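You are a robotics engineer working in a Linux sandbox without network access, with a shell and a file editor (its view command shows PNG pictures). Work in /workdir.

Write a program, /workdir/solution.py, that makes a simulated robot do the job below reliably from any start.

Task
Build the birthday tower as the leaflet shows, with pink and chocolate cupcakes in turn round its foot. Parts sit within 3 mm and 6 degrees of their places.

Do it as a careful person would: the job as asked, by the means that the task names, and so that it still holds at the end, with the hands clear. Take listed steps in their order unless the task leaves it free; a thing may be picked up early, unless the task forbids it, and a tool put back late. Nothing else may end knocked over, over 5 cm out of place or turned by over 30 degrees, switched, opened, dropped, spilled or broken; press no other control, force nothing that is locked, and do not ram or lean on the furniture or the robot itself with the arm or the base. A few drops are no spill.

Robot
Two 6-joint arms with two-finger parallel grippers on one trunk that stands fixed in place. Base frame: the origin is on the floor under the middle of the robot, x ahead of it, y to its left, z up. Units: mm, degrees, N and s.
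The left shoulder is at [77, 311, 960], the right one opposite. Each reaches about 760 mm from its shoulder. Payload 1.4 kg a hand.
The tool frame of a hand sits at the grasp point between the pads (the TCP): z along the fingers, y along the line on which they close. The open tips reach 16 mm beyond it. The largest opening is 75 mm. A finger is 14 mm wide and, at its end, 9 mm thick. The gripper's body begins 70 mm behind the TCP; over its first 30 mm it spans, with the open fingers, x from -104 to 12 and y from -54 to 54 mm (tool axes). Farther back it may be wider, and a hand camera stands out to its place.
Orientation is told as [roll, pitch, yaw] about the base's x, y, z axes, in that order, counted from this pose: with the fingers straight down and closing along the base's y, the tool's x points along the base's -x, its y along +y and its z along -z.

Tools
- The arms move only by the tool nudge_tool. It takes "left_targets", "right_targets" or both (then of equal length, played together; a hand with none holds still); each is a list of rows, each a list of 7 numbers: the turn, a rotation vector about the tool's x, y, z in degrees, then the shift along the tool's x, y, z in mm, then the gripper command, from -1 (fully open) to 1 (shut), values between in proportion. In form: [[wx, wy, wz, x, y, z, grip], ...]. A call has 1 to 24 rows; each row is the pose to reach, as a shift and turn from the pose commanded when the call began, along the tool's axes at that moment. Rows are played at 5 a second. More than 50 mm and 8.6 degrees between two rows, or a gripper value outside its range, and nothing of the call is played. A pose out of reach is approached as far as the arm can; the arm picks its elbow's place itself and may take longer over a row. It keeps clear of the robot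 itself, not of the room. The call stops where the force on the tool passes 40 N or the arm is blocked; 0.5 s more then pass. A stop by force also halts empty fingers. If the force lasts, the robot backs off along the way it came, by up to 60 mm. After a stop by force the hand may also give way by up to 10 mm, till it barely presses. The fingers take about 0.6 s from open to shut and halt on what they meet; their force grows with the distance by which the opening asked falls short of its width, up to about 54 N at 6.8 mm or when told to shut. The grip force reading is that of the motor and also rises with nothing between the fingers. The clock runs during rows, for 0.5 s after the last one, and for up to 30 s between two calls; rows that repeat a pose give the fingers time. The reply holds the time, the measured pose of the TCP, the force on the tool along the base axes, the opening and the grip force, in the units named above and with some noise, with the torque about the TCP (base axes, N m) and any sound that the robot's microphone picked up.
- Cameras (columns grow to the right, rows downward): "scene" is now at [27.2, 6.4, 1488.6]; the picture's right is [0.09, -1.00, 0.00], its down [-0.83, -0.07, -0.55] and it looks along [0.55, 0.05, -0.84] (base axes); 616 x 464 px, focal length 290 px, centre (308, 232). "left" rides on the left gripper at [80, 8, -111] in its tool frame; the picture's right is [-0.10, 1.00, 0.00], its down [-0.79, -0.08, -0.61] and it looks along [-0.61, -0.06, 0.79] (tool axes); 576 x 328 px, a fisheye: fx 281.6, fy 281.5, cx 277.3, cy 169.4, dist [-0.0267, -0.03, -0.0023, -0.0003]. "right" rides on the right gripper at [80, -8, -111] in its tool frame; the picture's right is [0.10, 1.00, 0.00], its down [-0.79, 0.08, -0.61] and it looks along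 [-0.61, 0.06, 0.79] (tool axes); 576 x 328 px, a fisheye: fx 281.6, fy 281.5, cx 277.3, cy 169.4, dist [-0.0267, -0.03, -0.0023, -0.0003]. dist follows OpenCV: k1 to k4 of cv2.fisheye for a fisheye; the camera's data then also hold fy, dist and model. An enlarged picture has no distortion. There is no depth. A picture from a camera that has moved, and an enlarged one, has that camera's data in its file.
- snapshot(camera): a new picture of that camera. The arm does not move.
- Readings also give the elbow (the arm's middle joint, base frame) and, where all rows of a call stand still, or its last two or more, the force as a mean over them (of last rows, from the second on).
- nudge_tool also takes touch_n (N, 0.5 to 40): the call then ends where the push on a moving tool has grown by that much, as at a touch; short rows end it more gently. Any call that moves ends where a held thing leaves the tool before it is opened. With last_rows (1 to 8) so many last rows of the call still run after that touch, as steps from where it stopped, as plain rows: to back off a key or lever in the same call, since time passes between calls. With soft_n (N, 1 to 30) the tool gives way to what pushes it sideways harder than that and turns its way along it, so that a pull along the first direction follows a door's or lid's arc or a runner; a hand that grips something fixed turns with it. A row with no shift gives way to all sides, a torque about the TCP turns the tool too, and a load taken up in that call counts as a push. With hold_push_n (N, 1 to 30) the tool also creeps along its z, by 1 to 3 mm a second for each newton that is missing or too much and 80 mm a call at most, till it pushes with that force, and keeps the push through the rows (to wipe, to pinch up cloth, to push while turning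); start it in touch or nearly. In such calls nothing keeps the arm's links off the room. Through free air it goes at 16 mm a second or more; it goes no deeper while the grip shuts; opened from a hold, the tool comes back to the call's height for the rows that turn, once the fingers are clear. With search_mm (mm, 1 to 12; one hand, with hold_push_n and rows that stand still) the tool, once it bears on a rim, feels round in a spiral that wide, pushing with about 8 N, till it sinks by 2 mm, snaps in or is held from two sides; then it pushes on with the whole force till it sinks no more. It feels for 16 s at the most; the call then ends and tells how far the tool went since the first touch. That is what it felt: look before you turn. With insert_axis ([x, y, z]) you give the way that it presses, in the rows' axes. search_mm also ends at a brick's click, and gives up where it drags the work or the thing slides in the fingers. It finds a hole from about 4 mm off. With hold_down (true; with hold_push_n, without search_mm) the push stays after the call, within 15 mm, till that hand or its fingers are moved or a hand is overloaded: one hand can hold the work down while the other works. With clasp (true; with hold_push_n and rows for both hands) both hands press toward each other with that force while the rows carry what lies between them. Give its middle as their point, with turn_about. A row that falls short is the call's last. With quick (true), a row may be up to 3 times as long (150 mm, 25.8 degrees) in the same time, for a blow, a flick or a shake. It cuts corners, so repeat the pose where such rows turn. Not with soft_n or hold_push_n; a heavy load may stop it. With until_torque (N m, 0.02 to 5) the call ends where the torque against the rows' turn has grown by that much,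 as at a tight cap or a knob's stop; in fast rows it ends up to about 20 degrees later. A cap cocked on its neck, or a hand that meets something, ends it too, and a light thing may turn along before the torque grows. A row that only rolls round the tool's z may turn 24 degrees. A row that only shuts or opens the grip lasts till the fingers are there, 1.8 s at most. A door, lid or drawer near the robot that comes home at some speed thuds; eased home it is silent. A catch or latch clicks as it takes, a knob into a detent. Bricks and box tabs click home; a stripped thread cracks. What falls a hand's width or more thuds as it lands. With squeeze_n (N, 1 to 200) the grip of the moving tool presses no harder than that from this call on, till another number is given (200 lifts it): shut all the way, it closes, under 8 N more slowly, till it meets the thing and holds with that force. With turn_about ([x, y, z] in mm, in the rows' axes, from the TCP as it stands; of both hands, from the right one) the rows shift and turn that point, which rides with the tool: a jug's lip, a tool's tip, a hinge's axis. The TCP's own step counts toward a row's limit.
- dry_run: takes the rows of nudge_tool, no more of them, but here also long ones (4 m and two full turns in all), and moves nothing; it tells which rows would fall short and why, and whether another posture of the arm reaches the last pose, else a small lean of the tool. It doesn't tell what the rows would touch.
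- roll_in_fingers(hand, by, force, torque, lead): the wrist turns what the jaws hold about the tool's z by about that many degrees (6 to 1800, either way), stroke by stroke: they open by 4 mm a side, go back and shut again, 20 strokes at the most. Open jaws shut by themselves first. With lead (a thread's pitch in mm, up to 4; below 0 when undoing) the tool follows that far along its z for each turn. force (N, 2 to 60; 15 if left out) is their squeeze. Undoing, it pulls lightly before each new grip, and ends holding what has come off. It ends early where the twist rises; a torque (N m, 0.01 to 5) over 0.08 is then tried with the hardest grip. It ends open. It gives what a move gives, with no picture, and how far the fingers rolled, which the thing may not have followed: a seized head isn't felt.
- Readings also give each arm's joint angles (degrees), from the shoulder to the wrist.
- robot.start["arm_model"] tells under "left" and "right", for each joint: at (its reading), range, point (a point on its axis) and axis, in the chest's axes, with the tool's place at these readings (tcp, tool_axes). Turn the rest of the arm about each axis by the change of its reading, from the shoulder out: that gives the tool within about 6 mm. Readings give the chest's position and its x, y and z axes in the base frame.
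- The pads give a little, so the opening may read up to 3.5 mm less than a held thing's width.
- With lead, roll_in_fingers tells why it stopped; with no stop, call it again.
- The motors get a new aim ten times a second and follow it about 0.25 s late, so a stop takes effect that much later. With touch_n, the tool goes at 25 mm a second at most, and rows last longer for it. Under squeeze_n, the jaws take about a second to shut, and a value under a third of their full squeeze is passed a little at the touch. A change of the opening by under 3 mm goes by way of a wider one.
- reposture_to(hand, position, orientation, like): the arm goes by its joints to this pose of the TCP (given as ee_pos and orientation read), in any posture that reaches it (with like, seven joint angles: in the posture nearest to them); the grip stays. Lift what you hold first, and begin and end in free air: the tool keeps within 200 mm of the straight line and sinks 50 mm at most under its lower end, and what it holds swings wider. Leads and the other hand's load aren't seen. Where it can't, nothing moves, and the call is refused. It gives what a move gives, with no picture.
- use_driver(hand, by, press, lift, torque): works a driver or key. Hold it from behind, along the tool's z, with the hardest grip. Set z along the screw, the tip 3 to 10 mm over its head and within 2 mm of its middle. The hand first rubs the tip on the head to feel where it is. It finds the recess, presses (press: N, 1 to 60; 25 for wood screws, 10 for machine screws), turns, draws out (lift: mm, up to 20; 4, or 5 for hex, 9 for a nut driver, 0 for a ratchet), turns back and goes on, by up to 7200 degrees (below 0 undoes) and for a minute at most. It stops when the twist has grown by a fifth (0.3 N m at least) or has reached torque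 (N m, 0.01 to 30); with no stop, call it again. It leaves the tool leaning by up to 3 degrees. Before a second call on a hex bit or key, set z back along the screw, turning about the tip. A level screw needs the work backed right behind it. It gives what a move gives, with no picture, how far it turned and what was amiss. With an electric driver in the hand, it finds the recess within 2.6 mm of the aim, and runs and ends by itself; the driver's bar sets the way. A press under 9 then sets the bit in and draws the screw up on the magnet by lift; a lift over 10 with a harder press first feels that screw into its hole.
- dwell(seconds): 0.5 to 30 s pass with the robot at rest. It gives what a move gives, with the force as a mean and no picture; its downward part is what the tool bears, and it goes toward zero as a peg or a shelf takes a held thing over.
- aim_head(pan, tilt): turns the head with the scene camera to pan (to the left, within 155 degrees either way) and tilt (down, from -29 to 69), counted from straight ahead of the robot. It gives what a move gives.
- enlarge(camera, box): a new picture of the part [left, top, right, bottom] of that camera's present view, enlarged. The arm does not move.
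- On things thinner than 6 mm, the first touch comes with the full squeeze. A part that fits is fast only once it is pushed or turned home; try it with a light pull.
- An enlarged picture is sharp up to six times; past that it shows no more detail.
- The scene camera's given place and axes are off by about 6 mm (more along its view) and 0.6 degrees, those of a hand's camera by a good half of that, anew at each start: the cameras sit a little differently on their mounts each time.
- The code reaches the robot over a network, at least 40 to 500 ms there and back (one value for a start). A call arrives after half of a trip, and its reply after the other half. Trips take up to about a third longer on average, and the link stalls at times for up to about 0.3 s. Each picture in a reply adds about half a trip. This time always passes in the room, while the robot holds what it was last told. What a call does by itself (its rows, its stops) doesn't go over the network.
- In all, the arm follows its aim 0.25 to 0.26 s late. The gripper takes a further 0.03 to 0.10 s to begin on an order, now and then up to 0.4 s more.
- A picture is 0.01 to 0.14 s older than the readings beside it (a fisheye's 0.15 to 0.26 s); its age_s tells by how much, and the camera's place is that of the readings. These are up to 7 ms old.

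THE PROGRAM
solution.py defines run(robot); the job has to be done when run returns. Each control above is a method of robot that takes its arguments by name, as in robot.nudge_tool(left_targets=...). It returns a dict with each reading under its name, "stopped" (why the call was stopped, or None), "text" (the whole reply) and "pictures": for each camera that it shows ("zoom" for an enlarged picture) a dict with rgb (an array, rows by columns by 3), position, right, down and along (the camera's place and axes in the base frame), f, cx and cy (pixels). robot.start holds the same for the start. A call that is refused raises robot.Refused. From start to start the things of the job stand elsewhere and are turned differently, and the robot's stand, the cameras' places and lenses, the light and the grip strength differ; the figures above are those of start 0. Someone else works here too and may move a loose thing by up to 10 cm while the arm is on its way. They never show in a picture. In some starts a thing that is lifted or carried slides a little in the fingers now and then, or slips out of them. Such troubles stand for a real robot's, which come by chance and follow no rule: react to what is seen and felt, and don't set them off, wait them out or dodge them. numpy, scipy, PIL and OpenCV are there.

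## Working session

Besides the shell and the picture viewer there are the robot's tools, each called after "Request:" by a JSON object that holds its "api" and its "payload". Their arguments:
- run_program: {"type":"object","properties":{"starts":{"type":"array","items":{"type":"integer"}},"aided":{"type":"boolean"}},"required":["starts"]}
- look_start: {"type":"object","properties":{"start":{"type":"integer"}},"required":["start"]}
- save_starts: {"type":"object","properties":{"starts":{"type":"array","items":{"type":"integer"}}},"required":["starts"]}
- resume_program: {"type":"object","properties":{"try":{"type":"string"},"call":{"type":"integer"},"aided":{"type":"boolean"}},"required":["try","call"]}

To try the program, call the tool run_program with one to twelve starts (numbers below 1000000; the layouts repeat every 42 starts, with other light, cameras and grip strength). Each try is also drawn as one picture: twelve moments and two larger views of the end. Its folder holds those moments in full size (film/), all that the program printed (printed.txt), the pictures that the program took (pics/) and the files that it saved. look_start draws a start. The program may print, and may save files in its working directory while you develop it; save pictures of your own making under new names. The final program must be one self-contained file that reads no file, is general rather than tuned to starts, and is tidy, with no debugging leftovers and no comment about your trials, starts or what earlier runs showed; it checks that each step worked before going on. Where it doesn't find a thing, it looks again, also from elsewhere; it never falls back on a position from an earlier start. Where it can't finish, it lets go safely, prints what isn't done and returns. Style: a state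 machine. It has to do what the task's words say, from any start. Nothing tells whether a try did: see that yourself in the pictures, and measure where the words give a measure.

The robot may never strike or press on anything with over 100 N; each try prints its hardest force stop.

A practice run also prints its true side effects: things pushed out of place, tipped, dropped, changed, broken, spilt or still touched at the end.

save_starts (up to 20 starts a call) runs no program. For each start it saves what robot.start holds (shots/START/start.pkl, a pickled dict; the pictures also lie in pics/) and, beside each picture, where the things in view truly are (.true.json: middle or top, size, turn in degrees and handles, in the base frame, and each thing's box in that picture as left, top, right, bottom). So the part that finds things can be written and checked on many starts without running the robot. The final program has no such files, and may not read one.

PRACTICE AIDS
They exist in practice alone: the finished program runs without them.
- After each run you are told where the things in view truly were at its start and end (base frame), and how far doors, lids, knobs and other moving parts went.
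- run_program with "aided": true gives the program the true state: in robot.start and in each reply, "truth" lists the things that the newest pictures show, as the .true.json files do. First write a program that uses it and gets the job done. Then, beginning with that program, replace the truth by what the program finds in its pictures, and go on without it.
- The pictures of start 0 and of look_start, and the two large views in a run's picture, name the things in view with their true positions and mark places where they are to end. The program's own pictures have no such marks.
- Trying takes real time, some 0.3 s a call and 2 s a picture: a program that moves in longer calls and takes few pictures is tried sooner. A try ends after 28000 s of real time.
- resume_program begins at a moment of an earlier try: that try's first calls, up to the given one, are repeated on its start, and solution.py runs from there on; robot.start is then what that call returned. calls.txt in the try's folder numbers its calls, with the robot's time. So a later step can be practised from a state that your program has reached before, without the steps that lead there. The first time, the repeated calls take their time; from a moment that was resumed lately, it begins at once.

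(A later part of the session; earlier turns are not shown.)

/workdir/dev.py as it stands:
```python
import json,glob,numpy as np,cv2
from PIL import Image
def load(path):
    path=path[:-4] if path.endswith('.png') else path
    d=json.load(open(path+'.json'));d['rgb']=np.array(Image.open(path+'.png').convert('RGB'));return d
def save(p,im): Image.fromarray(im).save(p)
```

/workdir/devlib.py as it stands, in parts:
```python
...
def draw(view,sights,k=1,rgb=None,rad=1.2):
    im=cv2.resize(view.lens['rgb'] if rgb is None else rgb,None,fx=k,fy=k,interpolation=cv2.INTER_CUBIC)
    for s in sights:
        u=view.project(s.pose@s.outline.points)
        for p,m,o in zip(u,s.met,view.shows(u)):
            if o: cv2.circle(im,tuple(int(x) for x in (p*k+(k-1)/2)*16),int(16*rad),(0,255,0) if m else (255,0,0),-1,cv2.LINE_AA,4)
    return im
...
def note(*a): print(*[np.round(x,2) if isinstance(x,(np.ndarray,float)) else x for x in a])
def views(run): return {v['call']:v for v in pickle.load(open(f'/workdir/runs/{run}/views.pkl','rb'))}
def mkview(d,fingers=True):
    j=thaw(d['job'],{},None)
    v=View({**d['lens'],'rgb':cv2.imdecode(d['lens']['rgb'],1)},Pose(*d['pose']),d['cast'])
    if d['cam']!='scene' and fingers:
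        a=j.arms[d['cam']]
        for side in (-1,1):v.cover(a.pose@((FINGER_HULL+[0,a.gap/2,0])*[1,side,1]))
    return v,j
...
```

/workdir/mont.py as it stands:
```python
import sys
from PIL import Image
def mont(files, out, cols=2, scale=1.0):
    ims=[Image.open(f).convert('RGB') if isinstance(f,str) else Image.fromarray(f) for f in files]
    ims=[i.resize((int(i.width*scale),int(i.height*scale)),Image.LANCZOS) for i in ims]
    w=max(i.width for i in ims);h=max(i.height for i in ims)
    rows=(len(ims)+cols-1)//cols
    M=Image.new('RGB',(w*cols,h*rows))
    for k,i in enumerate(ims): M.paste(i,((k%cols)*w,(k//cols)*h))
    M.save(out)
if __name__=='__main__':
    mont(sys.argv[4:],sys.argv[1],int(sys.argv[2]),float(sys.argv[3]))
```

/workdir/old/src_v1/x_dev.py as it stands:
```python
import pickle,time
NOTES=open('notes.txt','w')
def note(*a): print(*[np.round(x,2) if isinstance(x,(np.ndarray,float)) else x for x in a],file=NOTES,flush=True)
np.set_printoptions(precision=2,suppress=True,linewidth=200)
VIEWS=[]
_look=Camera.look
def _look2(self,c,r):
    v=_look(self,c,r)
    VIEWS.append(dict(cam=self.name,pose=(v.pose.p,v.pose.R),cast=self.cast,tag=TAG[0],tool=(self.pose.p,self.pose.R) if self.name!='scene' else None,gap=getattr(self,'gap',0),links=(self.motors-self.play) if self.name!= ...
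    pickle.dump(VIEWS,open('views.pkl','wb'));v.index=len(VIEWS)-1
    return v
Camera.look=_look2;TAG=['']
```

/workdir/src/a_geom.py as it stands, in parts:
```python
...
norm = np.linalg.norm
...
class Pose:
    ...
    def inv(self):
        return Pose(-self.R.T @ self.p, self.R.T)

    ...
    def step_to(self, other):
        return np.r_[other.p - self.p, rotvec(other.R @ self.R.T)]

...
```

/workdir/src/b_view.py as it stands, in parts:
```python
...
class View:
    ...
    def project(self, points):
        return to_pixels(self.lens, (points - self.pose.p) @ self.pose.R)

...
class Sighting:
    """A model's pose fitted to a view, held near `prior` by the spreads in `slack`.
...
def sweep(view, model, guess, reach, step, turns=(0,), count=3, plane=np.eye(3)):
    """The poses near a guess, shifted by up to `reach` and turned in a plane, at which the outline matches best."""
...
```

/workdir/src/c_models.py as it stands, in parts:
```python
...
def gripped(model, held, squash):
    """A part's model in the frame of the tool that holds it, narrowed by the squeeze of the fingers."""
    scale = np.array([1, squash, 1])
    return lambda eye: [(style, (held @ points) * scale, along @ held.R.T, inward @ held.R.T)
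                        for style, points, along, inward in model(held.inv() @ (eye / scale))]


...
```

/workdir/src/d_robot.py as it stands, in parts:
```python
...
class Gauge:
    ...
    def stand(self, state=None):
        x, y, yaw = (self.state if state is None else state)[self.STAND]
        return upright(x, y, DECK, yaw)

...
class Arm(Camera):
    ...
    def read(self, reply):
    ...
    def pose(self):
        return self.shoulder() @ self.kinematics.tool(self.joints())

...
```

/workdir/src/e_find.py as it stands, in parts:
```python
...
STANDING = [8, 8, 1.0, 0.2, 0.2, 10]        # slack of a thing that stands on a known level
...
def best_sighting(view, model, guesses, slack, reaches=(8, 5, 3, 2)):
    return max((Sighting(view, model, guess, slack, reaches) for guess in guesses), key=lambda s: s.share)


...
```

```bash
cd /workdir; for s in 2 0; do grep -v -e STATE -e survey runs/020_start$s/notes.txt | awk '/plan pink/{f=1} f' | grep -e held -e seat -e insert -e placed -e slid -e SETB -e real -e TEXT -e lag -e 'stand left 0.[0-5]' | cut -c1-120; done
```

```text
142 251 held 1.0 [0.69 0.03 0.26 0.01 0.97 0.01] 36.3
142 251 seat [-1.95 -1.64 16.12] 1.3
146 257 insert [0.24 0.73 0.24] [-0.15  0.35 -0.  ]
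147 257 held 0.98 [-0.28 -0.02  0.13  0.16  0.25 -0.02] 36.3
147 257 seat [0.06 1.08 0.29] 0.27
151 261 placed 0.89 [-0.02  1.   -0.13 -0.64  0.73  0.01]
162 282 held 0.94 [-0.03 -0.29  0.62  0.07 -0.56  0.02] 39.3
162 282 seat [ 2.63  2.63 16.87] 0.47
165 287 insert [ 0.93 -0.06  1.32] [ 0.11  0.2  -0.12]
166 287 held 0.9 [ 0.36 -0.13  0.32 -0.24  0.96  0.17] 39.3
166 287 stand left 0.48 [-0.43 -0.08  0.93  0.09 -0.3   0.06]
166 287 seat [ 1.06 -0.71 -0.48] 1.04
170 291 placed 0.89 [ 1.37 -0.81 -0.12 -0.2  -0.16 -0.01]
184 316 lag [-6.03 -5.49  0.    0.    0.   -2.48]
202 347 lag [-13.6   -5.57   0.     0.     0.    -3.36]
213 370 held 0.83 [ 0.37 -0.29  0.61  0.06  0.04  0.03] 36.4
213 370 seat [-1.   -0.57 17.29] 0.18
222 382 insert [-0.16 -0.18  0.28] [ 0.37  0.18 -0.17]
223 382 held 0.7 [-0.32 -0.07 -0.03 -0.26  0.42  0.18] 36.4
223 382 slid 0.76 [-6.6  -0.04 10.65 -0.55  0.86  0.32]
223 382 seat [ 0.62 -0.46 -0.59] 0.15
227 386 placed 0.79 [ 0.69  0.22  0.2   0.07 -0.37 -0.02]
236 402 lag [-5.35 -5.05  0.    0.    0.   -3.32]
247 423 held 0.98 [-0.84 -0.31 -0.3   0.16  0.32 -0.05] 39.7
247 423 seat [ 0.56 -0.01 16.25] 0.53
252 430 insert [-0.51 -1.08 -0.28] [ 0.31 -0.    0.23]
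253 430 held 0.83 [-0.07 -0.14  0.21  0.05 -0.48 -0.02] 39.7
253 430 seat [-0.55 -1.55 -0.98] 0.71
257 434 placed 0.87 [-0.32 -0.8  -0.11 -0.23  0.51  0.  ]
272 456 lag [0.15 6.69 0.   0.   0.   2.63]
283 477 held 0.86 [ 0.67  0.02  0.39  0.72  0.79 -0.41] 38.9
283 477 seat [-2.71  2.22 15.23] 1.41
287 483 insert [ 0.41  0.02 -0.2 ] [0.27 0.38 0.05]
288 483 held 0.73 [-0.55 -0.09  1.12  0.24  1.38 -0.12] 38.9
288 483 slid 0.82 [-2.   -0.79  3.87 -0.53  3.25  0.34]
288 483 seat [ 0.89 -2.24 -3.14] 2.97
292 487 placed 0.83 [ 1.48  0.07  0.3  -0.34 -0.11 -0.  ]
302 508 lag [-4.21  2.7   0.    0.    0.    0.81]
304 510 stand left 0.47 [13.81  6.05 -0.45  0.07  0.12  8.24]
313 530 held 0.91 [-0.97 -0.28  0.25 -0.1   0.8   0.07] 39.5
313 530 seat [-0.76  0.14 18.08] 0.78
320 540 insert [-0.05  0.02  0.67] [0.21 0.14 0.16]
321 540 held 0.8 [-0.47  0.05 -0.08  0.11  0.56 -0.08] 39.5
321 540 seat [ 0.94 -0.38 -0.19] 0.35
325 544 placed 0.91 [ 0.91  0.12  0.49 -0.3   0.24  0.01]
335 566 lag [-10.93   7.9    0.     0.     0.    -0.71]
337 568 stand left 0.23 [19.54 -5.35  6.43 -6.19 -4.72 -9.55]
337 568 SETBACK the stand is not where it was
337 568 real 541.27 cpu 56.07
146 247 held 0.84 [ 0.45  0.28 -0.07 -0.16  0.24  0.17] 38.8
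146 247 seat [ 0.16  5.77 18.47] 0.84
150 253 insert [-0.86 -0.65  1.02] [ 0.07  0.23 -0.14]
151 253 held 0.88 [ 0.21  0.4  -1.06 -0.05 -0.25  0.09] 38.8
151 253 stand left 0.59 [-0.98  0.26  0.75 -0.38 -0.19  0.03]
151 253 seat [-0.12 -0.47  1.1 ] 0.3
155 257 placed 0.85 [-0.89 -0.15  0.56  0.03  0.53  0.  ]
164 275 held 0.94 [-0.6   0.06  0.62 -0.28  0.12  0.18] 38.9
164 275 seat [ 2.06  2.61 19.44] 0.51
167 280 insert [-0.28 -0.37  1.24] [0.31 0.3  0.12]
168 280 held 0.88 [-0.19 -0.1   0.2  -0.26  0.62  0.2 ] 38.9
168 280 seat [ 0.25 -0.84 -0.61] 0.35
172 284 placed 0.85 [ 0.14 -1.2   0.04  0.58 -0.03 -0.01]
187 306 lag [ 0.78  2.47  0.    0.    0.   -1.86]
201 331 lag [-5.44 -6.88  0.    0.    0.   -3.01]
212 353 held 0.85 [-0.22 -0.23 -0.62 -0.21  1.58  0.15] 39.1
212 353 seat [-1.53  0.83 17.17] 1.8
216 359 insert [ 0.5  -1.75 -0.2 ] [0.34 0.21 0.27]
217 359 held 0.78 [-0.19  0.02  0.08 -0.07 -0.36  0.07] 39.1
217 359 seat [ 0.66 -2.38 -0.57] 0.71
221 363 placed 0.9 [-0.3  -0.62  0.76  0.31 -0.19 -0.01]
236 385 lag [-1.64 -2.01  0.    0.    0.   -2.86]
250 409 held 0.69 [ 0.17 -0.31  1.12 -0.29  0.83  0.27] 38.1
250 409 slid 0.76 [-1.6  -0.72  5.46 -0.42  3.39  0.46]
250 409 seat [-0.23  1.16 10.4 ] 4.09
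255 416 insert [ 3.15 -1.12  2.51] [ 0.19  0.91 -0.02]
256 416 held 0.61 [ 0.02 -0.27 -1.13  0.01  0.94  0.09] 38.1
256 416 slid 0.72 [ 1.54  0.16 -4.18 -0.38  3.71  0.31]
256 416 stand left 0.58 [-0.79  0.09 -0.21  0.12  0.   -0.23]
256 416 seat [-1.81  1.64  4.23] 2.88
260 422 insert [ 1.85 -1.45  1.89] [0.42 0.73 0.13]
261 422 held 0.6 [-0.54  0.14  0.52 -0.23  0.35  0.22] 38.1
261 422 slid 0.79 [-5.76 -0.78  6.21 -0.36 -1.5   0.46]
261 422 seat [ 8.9  -5.89  1.55] 2.39
264 426 insert [ 2.89 -1.63  4.36] [0.42 0.98 0.05]
265 426 held 0.57 [-0.68 -0.34 -0.03 -0.22  0.83  0.37] 38.1
265 426 slid 0.74 [ 5.6   0.66 -7.84 -0.55  6.18  0.26]
265 426 stand left 0.53 [ 0.95  0.18  0.2  -0.02 -0.12  0.12]
265 426 seat [-6.17  3.53  4.73] 5.17
269 432 insert [ 1.68 -0.82  2.43] [ 0.23  0.45 -0.02]
270 432 held 0.56 [-0.52  0.48  0.24 -0.15  0.15  0.14] 38.0
270 432 slid 0.68 [-5.05 -0.1   3.26 -0.16 -4.84  0.17]
270 432 stand left 0.46 [-0.48  0.24  0.45  0.02  0.14 -0.45]
270 432 seat [ 7.15 -3.32  4.33] 5.34
274 437 insert [ 3.46 -1.    4.99] [ 0.4   0.87 -0.23]
275 437 held 0.47 [-0.34 -0.74  0.17  0.03  0.58  0.23] 37.7
275 437 slid 0.65 [ 5.34 -0.87 -6.7  -0.36  7.92  0.79]
275 437 stand left 0.56 [ 0.48  0.51 -0.34  0.14 -0.05  0.01]
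275 437 seat [-6.8   5.26  5.06] 6.98
285 450 insert [ 0.58 -0.21  1.37] [ 0.2   0.45 -0.25]
285 450 SETBACK the pink cupcake does not go into its seat
285 450 real 427.7 cpu 50.16
```

```bash
cd /workdir; export OMP_NUM_THREADS=1; cat > t1.py <<'E'
from devlib import *
ims=[]
for run,c in (('020_start0',250),('020_start0',256),('020_start2',223),('020_start2',288),('020_start2',304),('020_start2',337)):
    V=views(run);v,j=mkview(V[c]);a=j.arm;p=j.part
    if j.held:
        S=Sighting(v,gripped(p.kind.model,j.held,a.gap/45.3),a.pose,[1,1,1,1,1,1],(12,8,5,3,2))
        im=draw(v,[S],2,rgb=(255*(v.lens['rgb']/255)**.7).astype('u1'),rad=1.6);u=(v.project(a.pose.p)*2).astype(int);ims.append(im[u[1]-260:u[1]+200,u[0]-230:u[0]+230])
    else:
        S=Sighting(v,stand_model,j.gauge.stand(),[1e-3]*6);ims.append(cv2.resize(draw(v,[S]),(460,460)))
mont(ims,'tmp/m.png',3,1)
E
python t1.py
```

```text
(no output)
```

View /workdir/tmp/m.png

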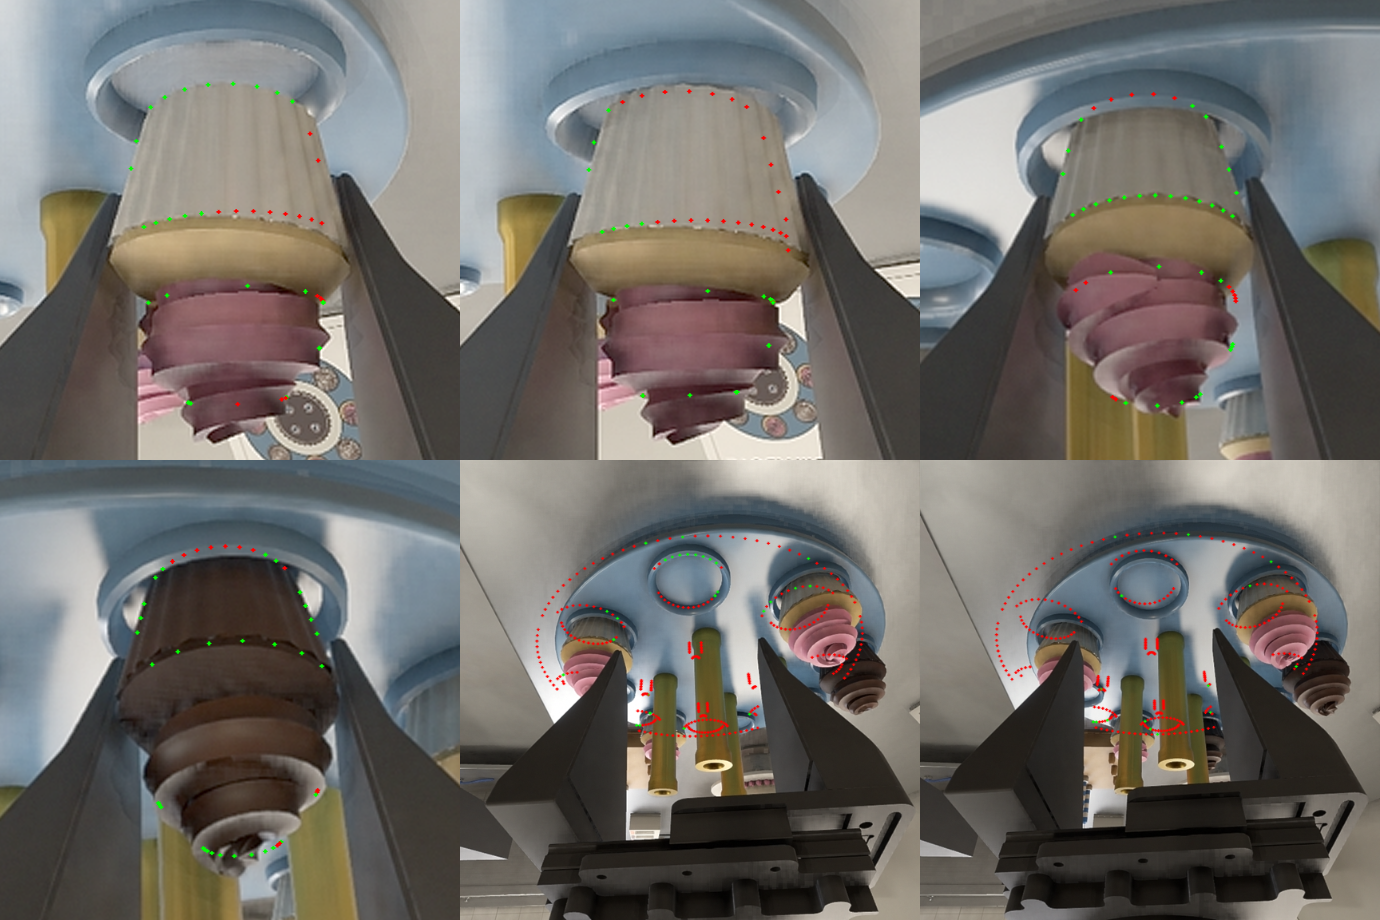

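```bash
cd /workdir; export OMP_NUM_THREADS=1; cat > t1.py <<'E'
from devlib import *
ims=[]
for run in ('020_start0','020_start2'):
  V=views(run);N=open(f'runs/{run}/notes.txt').read().split('\n')
  for l in N:
    w=l.split()
    if len(w)>2 and w[2]=='part':
        c=int(w[0]);v,j=mkview(V[c]);p=j.part;a=j.arm
        G=sweep(v,p.kind.model,p.pose,22,2);S=best_sighting(v,p.kind.model,G,STANDING);F=Sighting(v,p.kind.model,S.pose,[9,9,9,.2,.2,.2],(8,5,3,2,2,2))
        ray=(v.pose.p-S.pose.p);ray/=norm(ray)
        c2=min(k for k in V if k>c);v2,j2=mkview(V[c2]);a=j2.arm;m=gripped(p.kind.model,j2.held,a.gap/45.3 if p.kind.soft else 1)
        H=Sighting(v2,m,a.pose,[9,9,9,.3,.3,.3],(12,8,5,3,2,2));r2=v2.pose.p-a.pose.p;r2/=norm(r2)
        note(c,p.kind.name[:6],p.pose.p.round(),'ray',round(np.degrees(np.arccos(ray[2]))),S.share,p.pose.step_to(S.pose)[:3],'free',F.share,(F.pose.p-S.pose.p)@ray,'sig',float(np.sqrt(ray@np.linalg.inv(F.information[:3,:3])@ray)),'held',H.share,(H.pose.p-a.pose.p)@r2,'sig',float(np.sqrt(r2@np.linalg.inv(H.information[:3,:3])@r2)))
        if run=='020_start0' and c>200 or run=='020_start2' and c>270:
          for vv,ss in((v,F),(v2,H)):
            im=draw(vv,[ss],2,rgb=(255*(vv.lens['rgb']/255)**.7).astype('u1'),rad=1.4);u=(vv.project(ss.pose@ss.outline.points).mean(0)*2).astype(int);ims.append(im[u[1]-180:u[1]+180,u[0]-170:u[0]+170])
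mont(ims,'tmp/m.png',4,1)
E
python t1.py
```

```text
62 pillar [ 433. -209.  762.] ray 42 0.87 [ 0.96  0.03 -1.66] free 0.95 -2.26 sig 0.52 held 0.96 1.43 sig 0.3
85 pillar [ 445. -255.  762.] ray 42 0.84 [-2.89  2.09 -2.69] free 0.97 -2.66 sig 0.47 held 0.78 -3.73 sig 0.41
105 pillar [ 458. -301.  762.] ray 42 0.81 [-2.04  1.23 -1.75] free 0.88 -1.91 sig 0.5 held 0.91 -1.6 sig 0.34
123 pillar [ 471. -348.  762.] ray 41 0.96 [-2.63  1.18 -2.06] free 0.93 -1.81 sig 0.48 held 0.6 -5.88 sig 0.41
141 pink c [448. 366. 744.] ray 45 0.77 [1.21 0.32 0.  ] free 0.77 -0.19 sig 1.28 held 0.76 3.95 sig 0.95
158 pink c [528. 261. 744.] ray 45 0.67 [-0.63  1.28  0.36] free 0.64 1.51 sig 1.26 held 0.96 -1.97 sig 0.93
206 pink c [611. 332. 744.] ray 50 0.8 [ 3.83 -1.26 -0.12] free 0.8 -0.33 sig 1.17 held 0.87 2.72 sig 0.95
241 pink c [687. 326. 744.] ray 61 0.77 [3.93 3.52 1.15] free 0.74 1.85 sig 1.27 held 0.66 4.27 sig 0.9
61 pillar [ 409. -300.  762.] ray 43 0.93 [-0.5   0.01  0.59] free 0.81 -0.72 sig 0.45 held 1.0 -0.97 sig 0.31
82 pillar [ 406. -252.  762.] ray 43 0.92 [-1.5  -0.01 -0.13] free 0.85 -1.18 sig 0.44 held 1.0 -1.33 sig 0.31
97 pillar [ 402. -204.  762.] ray 43 0.93 [-2.39  0.61 -0.32] free 0.92 -1.25 sig 0.45 held 1.0 -0.76 sig 0.29
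115 pillar [ 399. -156.  762.] ray 42 0.87 [-2.76 -0.03 -0.44] free 0.83 -0.87 sig 0.41 held 0.87 -0.81 sig 0.32
134 pink c [388. 425. 744.] ray 47 0.89 [-1.73  0.42 -0.28] free 0.89 -0.61 sig 1.16 held 0.98 0.69 sig 0.94
154 pink c [453. 320. 744.] ray 46 0.8 [-0.89  0.86  0.1 ] free 0.79 0.39 sig 1.25 held 0.96 -6.2 sig 1.11
207 pink c [534. 394. 744.] ray 51 0.86 [-0.08  0.33  0.01] free 0.86 0.01 sig 1.15 held 0.83 -1.07 sig 1.09
241 pink c [611. 390. 744.] ray 46 0.86 [0.61 1.43 0.39] free 0.84 0.64 sig 1.06 held 0.98 -0.27 sig 0.93
277 chocol [359. 304. 744.] ray 47 0.98 [0.77 0.51 0.21] free 0.98 0.25 sig 0.91 held 0.87 -3.17 sig 0.75
307 chocol [458. 399. 744.] ray 46 1.0 [-0.81  1.2   0.31] free 1.0 0.2 sig 0.78 held 0.89 -1.4 sig 0.76
```

```bash
cd /workdir; ls; wc -l src/*.py; cat mk.sh; cat src/a_geom.py
```

```text
__pycache__
dev.py
devlib.py
ed.py
fit0.py
fitm.py
geo.py
mk.sh
mont.py
old
pics
runs
shots
solution.py
src
start0
t1.py
t2.py
t3.py
tmp
  167 src/a_geom.py
  184 src/b_view.py
   74 src/base0.py
  210 src/c_models.py
  254 src/d_robot.py
   51 src/e_find.py
  185 src/f_space.py
  404 src/g_job.py
   18 src/x_cal.py
   74 src/x_dev.py
   60 src/x_exp1.py
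   14 src/x_exp2.py
   42 src/x_fric.py
    6 src/x_skip.py
   12 src/x_t.py
 1755 total
cd /workdir && cat src/[a-k]_*.py src/x_dev.py $1 > solution.py && python -m py_compile solution.py && python -m pyflakes solution.py 2>/dev/null | grep -v -e redefinition -e experiment
"""Builds the birthday tower: pillars, cupcakes, cake and candles.

Every thing is found by fitting the outline of its model to a picture. The stand doubles as the
gauge on which each arm learns where its hand truly is. Units are mm, degrees, N and s.
"""
from dataclasses import dataclass, replace
from itertools import product

import cv2
import numpy as np
from scipy.spatial.transform import Rotation


# ---------------------------------------------------------------- geometry

UP = np.array([0.0, 0.0, 1.0])
FINGERS_DOWN = np.diag([-1.0, 1.0, -1.0])
norm = np.linalg.norm


def rot(vector):
    return cv2.Rodrigues(np.radians(np.asarray(vector, float)))[0]


def rotvec(matrix):
    return Rotation.from_matrix(matrix).as_rotvec(degrees=True)


def wrap(angle, period=360.0):
    return (angle + period / 2) % period - period / 2


def radial(angle):
    """Level unit vectors at the given bearings."""
    a = np.radians(np.asarray(angle, float))
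    return np.stack([np.cos(a), np.sin(a), 0 * a], -1)


def bearing(vector):
    return np.degrees(np.arctan2(vector[..., 1], vector[..., 0]))


def lean(heading, pitch, roll=0.0):
    """The hand faces `heading` and its fingers swing forward from straight down by `pitch`."""
    return rot(UP * heading) @ rot([0, -pitch, 0]) @ FINGERS_DOWN @ rot(UP * roll)


class Pose:
    """A rigid placement; `@` chains it with another pose or applies it to points."""

    def __init__(self, p=(0, 0, 0), R=None):
        self.p = np.array(p, float)
        self.R = np.eye(3) if R is None else np.array(R, float)

    def __matmul__(self, other):
        if isinstance(other, Pose):
            return Pose(self.p + self.R @ other.p, self.R @ other.R)
        return np.asarray(other, float) @ self.R.T + self.p

    def __add__(self, shift):
        return Pose(self.p + shift, self.R)

    def inv(self):
        return Pose(-self.R.T @ self.p, self.R.T)

    def moved(self, step):
        """Shifted by step[:3] and turned about its own origin by step[3:], in outer axes."""
        return Pose(self.p + step[:3], rot(step[3:]) @ self.R)

    def step_to(self, other):
        return np.r_[other.p - self.p, rotvec(other.R @ self.R.T)]

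    @property
    def yaw(self):
        return bearing(self.R[:, 0])

    @property
    def tilt(self):
        return np.degrees(np.arccos(np.clip(self.R[2, 2], -1, 1)))


def between(start, goal, shares):
    """Positions and orientations along the straight way from one pose to another."""
    steps = np.outer(shares, start.step_to(goal))
    return start.p + steps[:, :3], Rotation.from_rotvec(steps[:, 3:], degrees=True).as_matrix() @ start.R


def swing(axis):
    """The least rotation that brings this unit vector upright."""
    across = np.cross(axis, UP)
    return rot(across / (norm(across) + 1e-9) * np.degrees(np.arctan2(norm(across), axis[2])))


def upright(x, y, z, yaw=0.0):
    return Pose([x, y, z], rot(UP * yaw))


class Kinematics:
    """A turning base, three parallel joints and a two-joint wrist."""

    JOINTS = [0, 1, 3, 4, 5, 6]
    HOME = np.array([0.0, 0.0, 90.0, 90.0, 90.0, 0.0])

    def __init__(self, model, chest):
        self.zero = np.array(model['at'])[self.JOINTS]
        self.limits = np.array(model['range'])[self.JOINTS]
        self.points = np.array(model['point'])[self.JOINTS] + chest
        self.axes = np.array(model['axis'])[self.JOINTS]
        self.axes /= norm(self.axes, axis=1)[:, None]
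        self.tip = Pose(np.array(model['tcp']) + chest,
                        Rotation.from_matrix(np.array(model['tool_axes']).T).as_matrix())
        # Restate the chain at HOME, where all its axes lie along those of the base.
        self.tip, self.points, axes = self.chain(self.HOME)
        self.tip.R, self.axes, self.zero = np.round(self.tip.R), np.round(axes), self.HOME
        self.base = self.points[0]
        self.points[1:, 1] = self.base[1]
        self.points[4:] = [self.points[5, 0], self.base[1], self.points[4, 2]]
        self.wrist = self.tip.inv() @ self.points[5]
        self.signs = self.axes[range(6), [2, 1, 1, 1, 0, 2]]

    def chain(self, q):
        """The tool's pose, and a point and the direction of each joint's axis."""
        link, points, axes = Pose(), [], []
        for point, axis, angle in zip(self.points, self.axes, q - self.zero):
            points.append(link @ point)
            axes.append(link.R @ axis)
            turn = rot(axis * angle)
            link = link @ Pose(point - turn @ point, turn)
        return link @ self.tip, np.array(points), np.array(axes)

    def tool(self, q):
        return self.chain(q)[0]

    def solve(self, p, R):
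        """Joint angles for arrays of tool poses, and the degrees left to the nearest limit."""
        wrist = p + R @ self.wrist - self.base
        turn = np.arctan2(wrist[..., 1], wrist[..., 0])
        c, s, D = np.cos(turn)[..., None], np.sin(turn)[..., None], R @ self.tip.R.T
        ahead, aside = c * D[..., 0, :] + s * D[..., 1, :], c * D[..., 1, :] - s * D[..., 0, :]
        pitch = np.arctan2(ahead[..., 2], D[..., 2, 2])
        side = -np.arcsin(np.clip(aside[..., 2], -1, 1))
        roll = np.arctan2(aside[..., 0], aside[..., 1])
        # In the arm's plane a point is the complex number up + 1j * ahead.
        flat = (self.points - self.base) @ [1j, 0, 1]
        upper, fore, hand = np.diff(flat[1:5])
        span = wrist[..., 2] + 1j * norm(wrist[..., :2], axis=-1) - hand * np.exp(1j * pitch) - flat[1]
        cosine = (abs(span) ** 2 - abs(upper) ** 2 - abs(fore) ** 2) / (2 * abs(upper * fore))
        bend = np.degrees(np.arccos(np.clip(cosine, -1, 1)))
        elbow = np.radians(bend) - np.angle(fore / upper)
        shoulder = np.angle(span / (upper + fore * np.exp(1j * elbow)))
        turns = np.stack([turn, shoulder, elbow, pitch - shoulder - elbow, side, roll], -1)
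        q = self.zero + self.signs * wrap(np.degrees(turns))
        room = np.minimum(q - self.limits[:, 0], self.limits[:, 1] - q).min(-1)
        return q, np.minimum(room, np.where(cosine < 1, bend - 16, -16 - 100 * (cosine - 1)))

    def wrist_points(self, joints, p, R):
        """The middles of the two bulky wrist motors."""
        turns = (joints - self.zero) * self.signs
        ahead, pitch = radial(turns[..., 0]), np.radians(turns[..., 1:4].sum(-1))[..., None]
        top, back = ahead * np.cos(pitch) - UP * np.sin(pitch), ahead * np.sin(pitch) + UP * np.cos(pitch)
        wrist = p + R @ self.wrist
        return np.stack([wrist + 55 * top, wrist + norm(self.points[4] - self.points[3]) * back], -2)

    def joints(self, pose):
        return self.solve(pose.p, pose.R)[0]
```

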